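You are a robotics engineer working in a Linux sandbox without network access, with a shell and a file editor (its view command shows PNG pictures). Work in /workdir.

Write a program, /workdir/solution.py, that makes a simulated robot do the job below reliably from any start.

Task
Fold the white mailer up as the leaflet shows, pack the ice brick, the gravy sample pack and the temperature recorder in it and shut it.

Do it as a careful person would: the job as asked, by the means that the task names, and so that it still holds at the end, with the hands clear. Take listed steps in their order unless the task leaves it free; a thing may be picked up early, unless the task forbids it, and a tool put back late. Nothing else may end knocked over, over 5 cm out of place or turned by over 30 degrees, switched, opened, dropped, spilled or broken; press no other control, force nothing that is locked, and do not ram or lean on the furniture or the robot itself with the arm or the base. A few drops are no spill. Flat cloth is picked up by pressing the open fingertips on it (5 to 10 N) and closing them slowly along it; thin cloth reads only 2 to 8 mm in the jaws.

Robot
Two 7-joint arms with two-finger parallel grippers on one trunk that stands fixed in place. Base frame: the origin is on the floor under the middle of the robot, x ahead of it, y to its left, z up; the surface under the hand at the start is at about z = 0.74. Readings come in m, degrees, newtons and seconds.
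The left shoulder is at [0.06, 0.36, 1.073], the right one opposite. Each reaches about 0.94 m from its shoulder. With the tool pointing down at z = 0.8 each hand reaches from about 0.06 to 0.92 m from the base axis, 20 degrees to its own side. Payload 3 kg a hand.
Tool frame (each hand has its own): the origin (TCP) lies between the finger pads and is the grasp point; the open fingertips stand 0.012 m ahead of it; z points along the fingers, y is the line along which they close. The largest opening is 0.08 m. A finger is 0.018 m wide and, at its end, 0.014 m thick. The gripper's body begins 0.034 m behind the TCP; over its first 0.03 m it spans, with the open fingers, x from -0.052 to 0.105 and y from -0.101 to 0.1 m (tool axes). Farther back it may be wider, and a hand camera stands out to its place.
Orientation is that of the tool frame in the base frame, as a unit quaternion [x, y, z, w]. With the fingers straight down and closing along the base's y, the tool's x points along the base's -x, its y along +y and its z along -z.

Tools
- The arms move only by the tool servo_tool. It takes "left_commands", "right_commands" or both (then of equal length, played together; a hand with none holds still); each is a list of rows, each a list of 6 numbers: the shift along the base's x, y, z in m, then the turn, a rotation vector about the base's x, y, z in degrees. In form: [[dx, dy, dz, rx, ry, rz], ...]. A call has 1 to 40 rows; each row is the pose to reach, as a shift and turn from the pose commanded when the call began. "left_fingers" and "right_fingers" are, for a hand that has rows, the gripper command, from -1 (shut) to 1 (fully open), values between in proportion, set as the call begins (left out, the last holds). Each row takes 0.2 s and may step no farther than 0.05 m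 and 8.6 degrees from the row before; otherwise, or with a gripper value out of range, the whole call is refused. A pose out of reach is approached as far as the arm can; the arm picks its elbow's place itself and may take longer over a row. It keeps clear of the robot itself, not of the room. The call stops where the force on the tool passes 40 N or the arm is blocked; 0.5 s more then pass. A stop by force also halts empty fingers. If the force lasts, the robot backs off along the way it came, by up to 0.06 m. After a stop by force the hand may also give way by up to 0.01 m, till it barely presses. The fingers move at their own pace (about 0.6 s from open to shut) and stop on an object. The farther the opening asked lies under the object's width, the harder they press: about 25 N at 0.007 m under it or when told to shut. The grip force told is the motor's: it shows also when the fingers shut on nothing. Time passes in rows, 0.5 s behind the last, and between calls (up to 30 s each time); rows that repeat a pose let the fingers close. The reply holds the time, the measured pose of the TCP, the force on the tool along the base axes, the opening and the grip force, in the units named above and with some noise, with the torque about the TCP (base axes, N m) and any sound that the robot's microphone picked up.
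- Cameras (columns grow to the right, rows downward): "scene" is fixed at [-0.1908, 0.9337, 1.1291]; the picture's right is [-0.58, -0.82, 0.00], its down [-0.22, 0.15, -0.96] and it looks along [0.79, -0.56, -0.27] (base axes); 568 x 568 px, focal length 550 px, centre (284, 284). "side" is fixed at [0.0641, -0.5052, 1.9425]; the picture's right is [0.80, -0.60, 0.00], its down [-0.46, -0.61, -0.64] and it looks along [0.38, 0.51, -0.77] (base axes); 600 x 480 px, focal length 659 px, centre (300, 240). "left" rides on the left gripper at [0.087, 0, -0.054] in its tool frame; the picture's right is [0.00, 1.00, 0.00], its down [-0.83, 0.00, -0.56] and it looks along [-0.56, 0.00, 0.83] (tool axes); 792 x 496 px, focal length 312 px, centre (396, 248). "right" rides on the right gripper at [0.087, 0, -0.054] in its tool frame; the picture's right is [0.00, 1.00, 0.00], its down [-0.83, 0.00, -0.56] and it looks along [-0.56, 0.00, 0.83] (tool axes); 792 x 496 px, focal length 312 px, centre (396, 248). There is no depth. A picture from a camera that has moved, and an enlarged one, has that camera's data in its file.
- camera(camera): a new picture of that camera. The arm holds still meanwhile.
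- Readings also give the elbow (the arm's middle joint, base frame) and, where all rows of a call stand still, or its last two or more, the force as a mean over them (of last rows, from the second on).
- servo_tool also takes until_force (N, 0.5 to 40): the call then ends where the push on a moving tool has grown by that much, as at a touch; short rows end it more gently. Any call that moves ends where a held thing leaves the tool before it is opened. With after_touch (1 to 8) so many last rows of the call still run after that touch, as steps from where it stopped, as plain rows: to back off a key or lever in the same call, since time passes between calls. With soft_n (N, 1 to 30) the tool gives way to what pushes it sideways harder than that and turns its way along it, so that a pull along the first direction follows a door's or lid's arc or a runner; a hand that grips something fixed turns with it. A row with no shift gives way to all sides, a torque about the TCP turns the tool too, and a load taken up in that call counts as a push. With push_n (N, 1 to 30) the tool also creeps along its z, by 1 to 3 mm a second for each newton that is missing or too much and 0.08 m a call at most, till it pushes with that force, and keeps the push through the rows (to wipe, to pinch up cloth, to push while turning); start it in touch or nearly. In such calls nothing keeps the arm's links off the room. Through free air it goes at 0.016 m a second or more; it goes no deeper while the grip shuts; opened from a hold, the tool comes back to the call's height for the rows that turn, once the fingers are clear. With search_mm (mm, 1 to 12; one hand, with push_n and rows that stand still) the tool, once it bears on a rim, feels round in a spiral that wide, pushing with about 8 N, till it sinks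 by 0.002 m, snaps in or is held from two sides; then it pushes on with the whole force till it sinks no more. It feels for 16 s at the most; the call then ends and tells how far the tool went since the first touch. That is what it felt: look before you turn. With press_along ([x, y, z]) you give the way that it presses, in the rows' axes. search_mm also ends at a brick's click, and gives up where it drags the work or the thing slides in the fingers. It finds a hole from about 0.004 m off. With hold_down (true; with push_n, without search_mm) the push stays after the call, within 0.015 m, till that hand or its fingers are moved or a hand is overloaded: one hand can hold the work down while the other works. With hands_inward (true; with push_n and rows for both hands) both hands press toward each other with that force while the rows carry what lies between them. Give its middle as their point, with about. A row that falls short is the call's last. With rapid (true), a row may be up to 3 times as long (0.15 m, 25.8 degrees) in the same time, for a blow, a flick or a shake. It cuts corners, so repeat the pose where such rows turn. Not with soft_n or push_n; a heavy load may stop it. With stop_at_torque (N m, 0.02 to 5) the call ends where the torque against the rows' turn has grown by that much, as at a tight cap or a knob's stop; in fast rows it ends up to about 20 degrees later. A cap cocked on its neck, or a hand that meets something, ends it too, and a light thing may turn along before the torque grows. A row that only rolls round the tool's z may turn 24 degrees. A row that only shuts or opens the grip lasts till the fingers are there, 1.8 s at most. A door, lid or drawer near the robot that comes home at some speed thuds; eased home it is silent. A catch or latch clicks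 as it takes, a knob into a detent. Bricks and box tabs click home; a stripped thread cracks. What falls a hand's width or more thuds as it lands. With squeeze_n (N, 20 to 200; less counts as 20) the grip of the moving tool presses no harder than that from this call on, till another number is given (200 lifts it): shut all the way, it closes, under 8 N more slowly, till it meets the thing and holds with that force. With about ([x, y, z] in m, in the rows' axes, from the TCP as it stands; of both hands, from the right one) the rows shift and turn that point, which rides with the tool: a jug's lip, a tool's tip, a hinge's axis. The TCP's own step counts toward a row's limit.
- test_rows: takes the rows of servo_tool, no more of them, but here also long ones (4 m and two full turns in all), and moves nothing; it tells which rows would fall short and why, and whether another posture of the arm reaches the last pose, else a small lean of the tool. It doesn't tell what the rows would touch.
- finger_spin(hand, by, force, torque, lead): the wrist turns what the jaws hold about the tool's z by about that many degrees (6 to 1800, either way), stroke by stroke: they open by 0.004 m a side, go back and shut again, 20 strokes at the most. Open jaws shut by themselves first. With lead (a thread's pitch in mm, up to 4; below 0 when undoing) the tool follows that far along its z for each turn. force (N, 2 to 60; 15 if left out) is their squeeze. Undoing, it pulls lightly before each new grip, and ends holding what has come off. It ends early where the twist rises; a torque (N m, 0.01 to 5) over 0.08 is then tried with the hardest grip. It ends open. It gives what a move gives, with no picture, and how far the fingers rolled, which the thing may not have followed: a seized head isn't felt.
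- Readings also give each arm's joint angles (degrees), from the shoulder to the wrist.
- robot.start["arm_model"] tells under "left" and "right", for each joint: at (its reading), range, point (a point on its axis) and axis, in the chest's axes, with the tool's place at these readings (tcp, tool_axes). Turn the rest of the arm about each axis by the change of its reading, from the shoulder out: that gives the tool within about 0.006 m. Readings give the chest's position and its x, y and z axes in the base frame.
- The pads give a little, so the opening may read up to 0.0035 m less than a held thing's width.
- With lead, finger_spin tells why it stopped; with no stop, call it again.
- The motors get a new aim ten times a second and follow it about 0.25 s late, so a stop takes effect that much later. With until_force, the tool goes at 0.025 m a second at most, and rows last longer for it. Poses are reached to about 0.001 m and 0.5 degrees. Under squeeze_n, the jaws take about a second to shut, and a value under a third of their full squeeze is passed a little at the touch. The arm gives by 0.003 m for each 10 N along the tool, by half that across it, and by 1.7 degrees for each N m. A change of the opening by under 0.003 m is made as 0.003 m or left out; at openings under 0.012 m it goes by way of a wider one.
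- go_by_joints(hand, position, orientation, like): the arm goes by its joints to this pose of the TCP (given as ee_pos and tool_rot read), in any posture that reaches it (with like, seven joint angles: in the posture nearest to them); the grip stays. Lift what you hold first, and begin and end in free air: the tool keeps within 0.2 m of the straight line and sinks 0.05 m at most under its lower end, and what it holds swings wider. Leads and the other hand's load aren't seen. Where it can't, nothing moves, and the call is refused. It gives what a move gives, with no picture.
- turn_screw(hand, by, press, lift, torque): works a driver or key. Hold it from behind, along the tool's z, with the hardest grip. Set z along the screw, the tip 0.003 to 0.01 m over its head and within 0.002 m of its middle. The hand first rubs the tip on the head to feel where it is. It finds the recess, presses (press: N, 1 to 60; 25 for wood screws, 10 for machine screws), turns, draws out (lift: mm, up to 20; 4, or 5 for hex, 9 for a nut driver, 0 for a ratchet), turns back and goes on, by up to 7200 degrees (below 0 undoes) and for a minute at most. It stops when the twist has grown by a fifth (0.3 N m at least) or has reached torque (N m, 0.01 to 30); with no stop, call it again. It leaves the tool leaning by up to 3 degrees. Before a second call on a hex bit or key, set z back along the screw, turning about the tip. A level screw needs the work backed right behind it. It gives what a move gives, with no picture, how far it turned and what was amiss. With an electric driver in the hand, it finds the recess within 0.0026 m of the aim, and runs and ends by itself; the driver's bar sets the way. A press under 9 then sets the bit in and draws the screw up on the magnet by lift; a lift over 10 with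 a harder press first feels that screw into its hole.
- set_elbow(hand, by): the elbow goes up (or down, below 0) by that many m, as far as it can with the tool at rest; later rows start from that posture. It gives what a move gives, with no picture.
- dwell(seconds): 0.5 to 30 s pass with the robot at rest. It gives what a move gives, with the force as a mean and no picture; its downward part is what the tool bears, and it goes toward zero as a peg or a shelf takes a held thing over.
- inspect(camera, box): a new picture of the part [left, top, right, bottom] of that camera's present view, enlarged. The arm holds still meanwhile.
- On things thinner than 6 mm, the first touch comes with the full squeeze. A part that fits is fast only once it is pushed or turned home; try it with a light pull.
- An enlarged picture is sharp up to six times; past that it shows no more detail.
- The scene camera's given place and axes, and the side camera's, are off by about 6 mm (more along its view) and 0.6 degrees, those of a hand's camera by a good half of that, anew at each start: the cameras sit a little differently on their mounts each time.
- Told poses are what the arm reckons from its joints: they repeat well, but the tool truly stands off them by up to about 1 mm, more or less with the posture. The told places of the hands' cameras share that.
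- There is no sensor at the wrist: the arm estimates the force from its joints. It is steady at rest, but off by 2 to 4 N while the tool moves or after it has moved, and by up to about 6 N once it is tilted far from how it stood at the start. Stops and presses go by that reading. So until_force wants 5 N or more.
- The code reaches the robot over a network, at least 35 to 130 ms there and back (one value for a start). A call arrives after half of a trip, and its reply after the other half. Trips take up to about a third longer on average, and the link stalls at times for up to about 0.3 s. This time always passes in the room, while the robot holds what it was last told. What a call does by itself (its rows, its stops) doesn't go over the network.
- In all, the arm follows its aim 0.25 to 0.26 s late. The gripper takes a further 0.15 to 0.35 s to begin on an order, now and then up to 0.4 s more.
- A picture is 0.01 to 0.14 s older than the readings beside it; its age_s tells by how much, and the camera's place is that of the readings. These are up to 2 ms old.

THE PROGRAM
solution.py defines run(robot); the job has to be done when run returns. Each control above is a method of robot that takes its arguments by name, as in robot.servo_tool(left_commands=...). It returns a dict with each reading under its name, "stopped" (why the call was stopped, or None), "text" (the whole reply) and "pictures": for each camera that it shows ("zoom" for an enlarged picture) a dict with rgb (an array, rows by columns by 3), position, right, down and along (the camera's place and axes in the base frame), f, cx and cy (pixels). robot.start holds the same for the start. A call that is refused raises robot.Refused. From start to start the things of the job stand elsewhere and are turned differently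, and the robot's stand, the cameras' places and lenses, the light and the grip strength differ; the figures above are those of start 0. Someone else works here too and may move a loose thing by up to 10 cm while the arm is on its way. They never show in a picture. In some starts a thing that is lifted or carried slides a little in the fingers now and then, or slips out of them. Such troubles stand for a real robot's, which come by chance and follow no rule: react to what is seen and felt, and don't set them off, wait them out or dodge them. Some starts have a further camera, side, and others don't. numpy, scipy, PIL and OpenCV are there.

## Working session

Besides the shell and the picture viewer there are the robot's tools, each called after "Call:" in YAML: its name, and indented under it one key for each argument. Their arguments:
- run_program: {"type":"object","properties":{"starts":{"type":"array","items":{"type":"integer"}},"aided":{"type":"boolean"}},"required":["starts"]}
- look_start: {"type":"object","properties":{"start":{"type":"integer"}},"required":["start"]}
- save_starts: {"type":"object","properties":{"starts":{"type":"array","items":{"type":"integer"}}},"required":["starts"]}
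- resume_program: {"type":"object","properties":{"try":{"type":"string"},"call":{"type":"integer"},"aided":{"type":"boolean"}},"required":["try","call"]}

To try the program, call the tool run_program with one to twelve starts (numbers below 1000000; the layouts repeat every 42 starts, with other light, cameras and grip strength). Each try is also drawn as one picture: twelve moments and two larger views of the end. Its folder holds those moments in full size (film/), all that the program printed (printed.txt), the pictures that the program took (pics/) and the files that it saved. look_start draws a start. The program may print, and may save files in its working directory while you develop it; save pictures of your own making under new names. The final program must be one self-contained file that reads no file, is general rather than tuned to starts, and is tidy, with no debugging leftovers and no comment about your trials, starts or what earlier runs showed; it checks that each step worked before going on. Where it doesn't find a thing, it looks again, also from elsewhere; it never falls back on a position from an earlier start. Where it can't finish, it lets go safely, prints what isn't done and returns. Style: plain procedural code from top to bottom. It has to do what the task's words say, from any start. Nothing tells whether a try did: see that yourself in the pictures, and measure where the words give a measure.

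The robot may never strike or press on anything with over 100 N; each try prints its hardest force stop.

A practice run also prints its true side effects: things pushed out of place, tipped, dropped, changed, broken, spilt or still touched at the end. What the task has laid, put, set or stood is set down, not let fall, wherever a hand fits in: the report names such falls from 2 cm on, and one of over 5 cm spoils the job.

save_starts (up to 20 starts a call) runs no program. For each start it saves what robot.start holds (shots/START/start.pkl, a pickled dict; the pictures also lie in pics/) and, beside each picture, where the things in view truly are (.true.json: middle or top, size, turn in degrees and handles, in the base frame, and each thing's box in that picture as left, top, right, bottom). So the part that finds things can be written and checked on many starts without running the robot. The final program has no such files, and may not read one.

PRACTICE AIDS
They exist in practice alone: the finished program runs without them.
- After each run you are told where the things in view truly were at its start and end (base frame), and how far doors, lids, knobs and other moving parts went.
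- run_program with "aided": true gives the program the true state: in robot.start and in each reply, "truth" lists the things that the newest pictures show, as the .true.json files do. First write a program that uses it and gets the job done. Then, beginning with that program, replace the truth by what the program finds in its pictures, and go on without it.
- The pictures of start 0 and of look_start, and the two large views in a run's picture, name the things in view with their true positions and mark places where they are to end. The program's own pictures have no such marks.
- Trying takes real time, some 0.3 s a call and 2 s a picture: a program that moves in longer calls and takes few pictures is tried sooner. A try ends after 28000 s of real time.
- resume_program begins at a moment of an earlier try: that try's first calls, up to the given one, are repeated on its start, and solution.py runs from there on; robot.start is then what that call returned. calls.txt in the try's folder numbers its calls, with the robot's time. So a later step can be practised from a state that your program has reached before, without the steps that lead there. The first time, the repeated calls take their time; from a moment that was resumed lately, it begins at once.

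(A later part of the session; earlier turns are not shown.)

View /workdir/runs/045_start3/film.png

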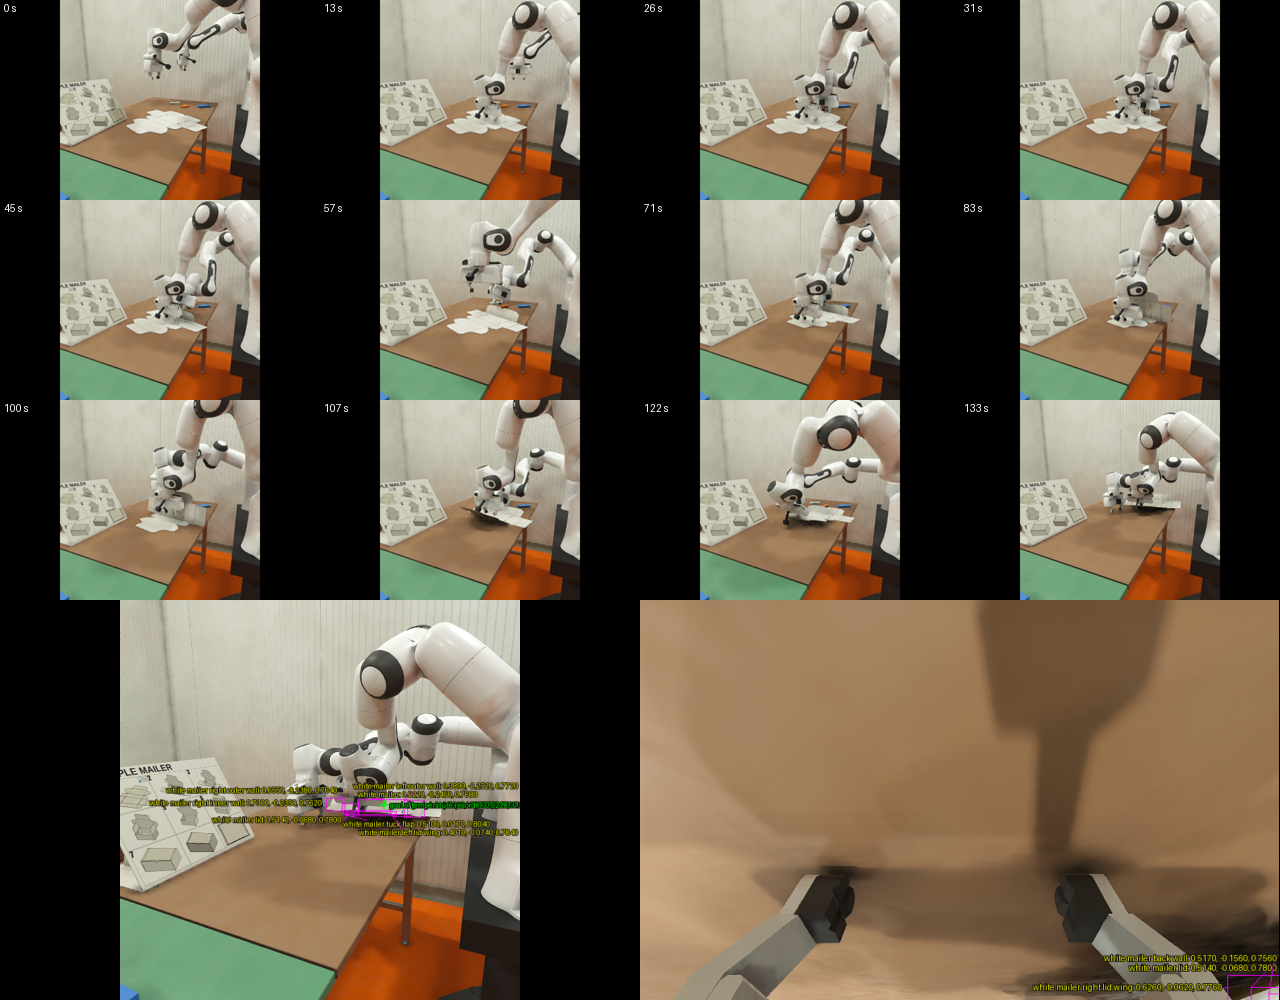

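```bash
cd /workdir; ls; ls dev; wc -l dev/*
```

```text
dev
pics
runs
shots
solution.py
start0
summ.py
arm.py
base.py
body.py
dry.py
ev.py
geom0.py
kin.py
lib.py
mk.sh
model.py
mont.py
rect0.py
   41 dev/arm.py
   82 dev/base.py
   29 dev/body.py
  115 dev/dry.py
   31 dev/ev.py
   20 dev/geom0.py
   39 dev/kin.py
  165 dev/lib.py
    4 dev/mk.sh
   54 dev/model.py
   12 dev/mont.py
   23 dev/rect0.py
  615 total
```

```bash
cd /workdir; cat dev/lib.py; echo ------; cat /tmp/b.py; echo -----; cat dev/mk.sh
```

```text
import numpy as np
from scipy.spatial.transform import Rotation as Rot
np.set_printoptions(precision=1,suppress=True,linewidth=200)
DOWN=Rot.from_quat([0,1,0,0]); HANDS=('left','right'); TABLE=740.
SHORT={'left outer wall':'Lo','left wall top':'Lt','left inner wall':'Li','right outer wall':'Ro','right wall top':'Rt','right inner wall':'Ri','front wall':'F','back wall':'B','lid':'lid','tuck flap':'tuck','left front ear':'LFe','left back ear':'LBe','right front ear':'RFe','right back ear':'RBe','left lid wing':'Lw','right lid wing':'Rw'}
class S: robot=None; last=None; pose={}; box=np.zeros(3); A={v:0. for v in SHORT.values()}; T={}; bad=0; dry=False
def chk(tag,**ang): pass
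def V(*a): return np.array(a,float)
def cs(a): return V(np.cos(np.radians(a)),np.sin(np.radians(a)))
def rot2(a): c,s=cs(a); return np.array([[c,-s],[s,c]])
def wrap(a,mid=0): return (a-mid+180)%360-180+mid
def rotation(q): return Rot.from_rotvec([q[4],q[5],0],degrees=True)*Rot.from_euler('z',q[3],degrees=True)*DOWN
def yaw_mid(h,p): return np.degrees(np.arctan2(p[1]-(360 if h=='left' else -360),p[0]-60))+(-45 if h=='left' else 45)
def measured(h):
    p=np.array(S.last[h+'_ee_pos'])*1000; R=Rot.from_quat(S.last[h+'_tool_rot'])*DOWN.inv()
    u=R.apply([0,0,1]); ax=np.cross([0,0,1],u); n=np.linalg.norm(ax)
    t=ax/max(n,1e-9)*np.degrees(np.arctan2(n,u[2]))
    yaw=(Rot.from_rotvec(t,degrees=True).inv()*R).as_rotvec(degrees=True)[2]
    return V(*p,wrap(yaw,S.pose[h][3] if h in S.pose else yaw_mid(h,p)),t[0],t[1])
def P(h,x,y,z,cam,lean=0,to=0,at=(0,0,0)):
    """box-frame pose; cam = direction of the camera side, lean = tilt of the wrist toward direction `to`; at = tool point placed there"""
    xy=S.box[:2]+rot2(S.box[2])@V(x,y)
    q=V(*xy,TABLE+z,wrap(S.box[2]+cam+180,yaw_mid(h,xy)),*(lean*cs(S.box[2]+to+90)))
    q[:3]-=rotation(q).apply(at)
    return q
def up(h,d): return S.pose[h]+V(0,0,d,0,0,0)
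def shift(h,x,y,z=0): return S.pose[h]+V(*(rot2(S.box[2])@V(x,y)),z,0,0,0)
def move(step=40,turn=8,hold=0,lf=None,rf=None,**kw):
    ways={h:np.atleast_2d(kw.pop(h)) for h in HANDS if h in kw}
    cur={h:S.pose[h] for h in ways}; seq={h:[] for h in ways}
    for k in range(max(len(w) for w in ways.values())):
        nxt={h:w[min(k,len(w)-1)] for h,w in ways.items()}
        n=max(1,*(int(np.ceil(max(np.linalg.norm((nxt[h]-cur[h])[:3])/step,np.linalg.norm((nxt[h]-cur[h])[3:])/turn)-1e-6)) for h in ways))
        for h in ways: seq[h]+=[cur[h]+(nxt[h]-cur[h])*i/n for i in range(1,n+1)]
        cur=nxt
    for h in ways: seq[h]+=[seq[h][-1]]*hold
    for a in range(0,len(seq[h]),40):
        args=dict(kw)
        for h in ways:
            R0=rotation(S.pose[h]).inv()
            args[h+'_commands']=[[float(x) for x in (*((q-S.pose[h])[:3]/1000),*(rotation(q)*R0).as_rotvec(degrees=True))] for q in seq[h][a:a+40]]
        if lf is not None: args['left_fingers']=lf
        if rf is not None: args['right_fingers']=rf
        S.last=S.robot.servo_tool(**args)
        for h in ways: S.pose[h]=seq[h][a:a+40][-1]
        extra=[l for l in S.last['text'].split('\n') if not l.startswith(('time_s','left_','right_','chest','left joints','right joints','stopped in','stops so far'))]
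        if extra: print('  text:',str(extra).replace('out of reach, approached as far as the arm can','OOR')[:170])
        short=[h for h in ways if h+' hand out of reach' in S.last['text']]
        if 'other arm' in S.last['text']: print('  joints',S.last['left_joint angles'],S.last['right_joint angles'])
        if S.last['stopped'] or short:
            if S.last['stopped']: print('  stopped:',S.last['stopped'][:75],'of',len(seq[h]),*(st(k) for k in HANDS))
            for h in (HANDS if S.last['stopped'] and 'limit' in S.last['stopped'] else ways if S.last['stopped'] else short): S.pose[h]=measured(h)
            S.bad+=bool(short)
            if S.bad>2: raise SystemExit
            return False
    return True
def go(h,way,gap=None,**kw):
    return move(**{h:way,h[0]+'f':None if gap is None else gap/40-1},**kw)
def dwell(t): S.last=S.robot.dwell(seconds=t)
def other(h): return HANDS[h=='left']
def st(h):
    m=measured(h); b=rot2(-S.box[2])
    return f"{h[0]} box{V(*(b@(m[:2]-S.box[:2])),m[2]-TABLE)} e{(m-S.pose[h])[:3]} F{np.array(S.last[h+'_contact_force'])} g{S.last[h+'_finger_gap']*1000:.1f}"
def truth(tag='',cam=None,box=None,hands=()):
    if cam: S.last={**S.last,**(S.robot.camera(camera=cam) if box is None else S.robot.inspect(camera=cam,box=box))}
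    o=''
    for t in S.last.get('truth',[]):
        n=t['name'].replace('white mailer ',''); S.T[n]=t
        if n in SHORT:
            S.A[SHORT[n]]=t['now']; o+=f" {SHORT[n]}={t['now']:.0f}" if abs(t['now'])>1.5 else ''
        if n=='white mailer':
            S.box=V(t['centre'][0]*1000,t['centre'][1]*1000,wrap(t['yaw']+90,S.box[2])); o=f" M({S.box[0]:.0f},{S.box[1]:.0f},{t['centre'][2]*1000-740:.0f}) th{S.box[2]:.0f} tilt{t['tilt']}"+o
    if tag: print(f"[{tag}]",o,*(st(h) for h in hands))
def zoom(cam,x=0,y=0,z=0,r=150,tag='zoom'):
    c=S.robot.start['pictures'][cam] if cam in S.robot.start.get('pictures',{}) else CAMS[cam]
    d=V(*(S.box[:2]+rot2(S.box[2])@V(x,y)),TABLE+z)/1000-c['position']; w=d@c['along']
    u,v,k=c['cx']+c['f']*(d@c['right'])/w,c['cy']+c['f']*(d@c['down'])/w,c['f']*r/1000/w
    H,W=2*c['cy'],2*c['cx']
    truth(tag,cam,[int(max(0,u-k)),int(max(0,v-k*.8)),int(min(W,u+k)),int(min(H,v+k*.8))])
CAMS={}
def begin(robot):
    import sys
    sys.stdout=open('log.txt','w',buffering=1)
    S.robot=robot; S.last=robot.start; S.pose={}; S.bad=0
    for h in HANDS: S.pose[h]=measured(h)
    for c in('scene','side'):
        if c not in robot.start.get('pictures',{}):
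            S.last=robot.camera(camera=c); CAMS[c]=S.last['pictures'][c]
    truth('begin')
def travel(h,q,z=150,**kw):
    a=S.pose[h].copy(); b=q.copy(); a[2]=b[2]=max(a[2],b[2],TABLE+z)
    c=q.copy(); c[2]=min(b[2],q[2]+25)
    return go(h,[a,b,c]+[c+(q-c)*t for t in (.4,.7,.9,1)],**kw)
def hold_floor(h,x,y,cam,lean=0,gap=0,depth=4,to=None):
    to=cam if to is None else to
    at=(9*np.sign(lean)*cs(to-cam)[0],0,12)
    travel(h,P(h,x,y,10,cam,lean,to,at),gap=gap); go(h,P(h,x,y,3-depth,cam,lean,to,at),step=2)
def lift_flap(h,hinge,out,L,to=55,z0=-0.7,over=3):
    def tip(r,a,dz=0): c,s=cs(a); return P(h,*(V(*hinge)+cs(out)*(r*c-over-min(a,30)*.05)),dz+r*s,out,at=(-9,0,12))
    travel(h,tip(L+over+5,0,6),gap=0); go(h,tip(L+over+5,0,z0),step=1.5); print('  down',st(h))
    go(h,tip(L,0,z0),step=1); print('  push',st(h))
    go(h,[tip(L,a) for a in np.linspace(0,8,5)]); truth('  lift8',hands=[h])
    go(h,[tip(L,a) for a in np.linspace(8,to,14)[1:]])
def corner(h,hinge,out,r,a,lean=0):
    c,s=cs(a); return P(h,*(V(*hinge)+cs(out)*(r*c+1.5*s)),1.5+r*s-1.5*c,out,lean,out,at=(-9,0,12))
def pinch(h,hinge,out,r,a,side=1):
    c,s=cs(a); return P(h,*(V(*hinge)+cs(out)*r*c),1.5+r*s,out+90*side,90-a,out)
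def park(*hs):
    w={}
    for h in hs:
        k=1 if h=='left' else -1
        a=S.pose[h].copy(); a[2]=max(a[2],TABLE+150)
        w[h]=[a,V(480,70+k*380,TABLE+240,-90*k,0,0)]
    move(**w)

def force(h): return np.array(S.last[h+'_contact_force'],float)
def stand(h,x,y,z,cam,lean,to,gap):
    """pose whose lowest fingertip point is at height z; a single corner is put at (x,y), a pair of fingers astride it"""
    q=P(h,x,y,z,cam,lean,to); c=np.array([rotation(q).apply([a,b*(gap/2+14),12.6]) for a in(-9,9) for b in(-1,1)])
    q[:3]-=c[c[:,2]<c[:,2].min()+.05].mean(0); return q
def press(h,x,y,cam,lean=0,gap=80,n=20,z=3,to=None,via=150,pre=0,toward=180):
    to=cam if to is None else to
    travel(h,stand(h,x,y,z+8,cam,lean,to,gap),gap=gap,z=via,hold=2); f0=force(h); go(h,stand(h,x,y,z-1.5,cam,lean,to,gap),step=2)
    out=S.pose[h][:2]-V(60,360 if h=='left' else -360); out/=np.linalg.norm(out)
    want=pre*cs(S.box[2]+toward); d=(want-.25*n*out)/26
    go(h,S.pose[h],hold=7,push_n=n,press_along=[*map(float,d),-1]); f1=force(h)-f0
    err=want+f1[:2]
    go(h,S.pose[h]+V(*(err/3),0,0,0,0),step=.7,hold=4,push_n=n,hold_down=True,press_along=[0,0,-1])
    S.info=f'want{-want} f0{f0} f1{f1} f2{force(h)-f0}'
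    S.pose[h]=measured(h) if not S.dry else S.pose[h]
def unpress(h):
    go(h,[up(h,12),up(h,30)],step=5,hold=2)
    if not S.dry: S.pose[h]=measured(h)
TIP=12.6
def skew(h,x,y,z,out,lean,gap,side=1):
    """camera toward `out`; inner lower edge of the lower finger at (x,y,z); only one corner is lowest"""
    return P(h,x,y,z+(gap/2+14)*.02,out,np.hypot(lean,1.2),out+side*np.degrees(np.arctan2(1.2,lean)),at=(-9,0,TIP))
def raise_flap(h,name,hinge,out,L,top,gap=30,wait=0,leanmax=40):
    def E(a,depth=0,lean=1.2,over=0,radial=True):
        c,s=cs(a); d=V(L*c+1.5*s,1.5+L*s-1.5*c)-over*(V(c,s) if radial else V(1,0))
        d-=depth*V(np.sin(np.radians(lean)),1)
        return skew(h,*(V(*hinge)+cs(out)*d[0]),d[1],out,lean,gap)
    travel(h,E(0,-5,over=-7),gap=gap); go(h,E(0,.3,over=-7),step=1.2)
    go(h,E(0,.3,over=5.5),step=1.5); truth(' push',hands=[h])
    go(h,[E(a,.3+a*.02,over=5.5+a*.02) for a in (1.2,2.5,4,6.5,9,12,15,18,21,24,27)],hold=5); truth(' s1',hands=[h])
    go(h,E(26,.7,over=-20),step=4); truth(' rest')
    a0=6 if S.dry else S.A[name]; d0=L*np.sin(np.radians(a0))-1.5
    go(h,[E(a0,d0-4,over=-9),E(a0,d0,over=-6)],step=3)
    lean=lambda a:1.2+(a-a0)*.4
    go(h,[E(a0,d0,1.2,x,False) for x in np.linspace(-5,4,6)]+[E(a,d0,lean(a),4,False) for a in np.linspace(a0,40,10)]+[E(a,d0+(13-d0)*(a-40)/30,lean(a),4*(70-a)/30,False) for a in np.linspace(40,70,8)[1:]])
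    C=lambda a: corner(h,hinge,out,L-13,a,lean=min(leanmax,25+(a-70)*.3))
    go(h,[C(a) for a in np.arange(75,top+1,5)],hold=2); chk('top',**{name:top})
    if wait: dwell(wait)
    truth(' top',hands=[h])
    go(h,[C(a) for a in np.arange(top,max(60,top*.45),-10)]); go(h,S.pose[h]+V(*(25*cs(S.box[2]+out)),10,0,0,0),step=15); truth(' rest')
def grip_pose(h,phi,f,y,r=52,dz=0,cam=-90,push=0):
    e=V(58.9,1.5)+(117.8-push)*cs(180-phi); d=180-phi-f; e=e+r*cs(d)
    return P(h,e[0],y,e[1]+dz,cam,90-d,0)
def carry(h,pose,goal,via=(),step=25):
    way=[pose(0),pose(12)]; a=S.box.copy()
    for b in (*via,goal):
        b=V(*b)
        for t in np.linspace(0,1,int(abs(b[2]-a[2])/10)+2)[1:]: S.box=a+(b-a)*t; way.append(pose(12))
        a=b
    go(h,way,step=step,turn=6); go(h,pose(0),step=4)
------
def run(robot):
    begin(robot); L,R=HANDS; park(L,R)
    zoom('side',0,0,0,220)
    press(L,25,8,0,lean=20,n=29,pre=7)
    raise_flap(R,'F',(-58.9,0),180,68.8,110,gap=40,wait=6)
    unpress(L); park(L)
    if not S.dry and S.A['F']<50: return
    a=65; Y=-60
    G=lambda p,f,r=52,**k: grip_pose(R,p,f,Y,r,**k)
    go(R,up(R,40),gap=50); go(R,G(0,a,100),step=25); go(R,G(0,a),step=8); chk('pre',F=a); go(R,S.pose[R],gap=0,hold=5); truth('pinch',hands=[R])
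    go(R,[G(0,x) for x in np.linspace(a,85,5)])
    carry(R,lambda z:G(0,85,dz=z),(500,5,72)); zoom('side',0,0,0,220); print(st(R))
    press(L,222,35,0,lean=15,n=28,gap=60,pre=4)
    f=lambda p: np.interp(p,[0,30,60,90,110],[85,75,45,12,3])
    H=lambda p: G(p,f(p),push=min(1.5,p/10))
    for p in (30,60,85,110):
        go(R,[H(x) for x in np.linspace(p-25,p,6)],step=12,hold=2); truth(p,hands=[L,R])
    dwell(8); zoom('scene',60,0,60,250); zoom('side',0,0,0,220)
    go(R,[H(x) for x in np.linspace(105,65,9)],step=15); truth('back',hands=[L,R])
    unpress(L); park(L)
    go(R,[G(x,f(x)) for x in np.linspace(60,0,13)],step=15); truth('down',hands=[R])
    go(R,[G(0,x) for x in np.linspace(85,55,5)]); go(R,S.pose[R],gap=50,hold=3); go(R,G(0,55,100),step=15); zoom('side',0,0,0,220)
    press(R,0,-205,-90,lean=10,n=26,pre=2,toward=0)
    C=lambda a: corner(L,(58.9,-10),0,55,a,lean=max(10,min(47,138-a)))
    q=C(62); go(L,[q+V(*(120*cs(S.box[2])),200,0,0,0),q+V(*(120*cs(S.box[2])),10,0,0,0),q],gap=0); chk('pre',B=62,F=50)
    for a in (80,100,120,140,160):
        go(L,[C(x) for x in np.linspace(a-16,a,5)],step=8,hold=2); truth(a,hands=[R,L]); chk(a,B=a)
    dwell(15); zoom('scene',0,0,60,250); zoom('side',0,0,0,220)
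    go(L,[C(x) for x in np.linspace(155,80,16)],step=15,hold=2); truth('rest',hands=[R])
-----
#!/bin/bash
# usage: dev/mk.sh [dry-start] < body ; builds solution.py from lib + body
cd /workdir; cat > dev/body.py; cat dev/lib.py dev/body.py > solution.py
[ -n "$1" ] && python3 dev/dry.py $1
```

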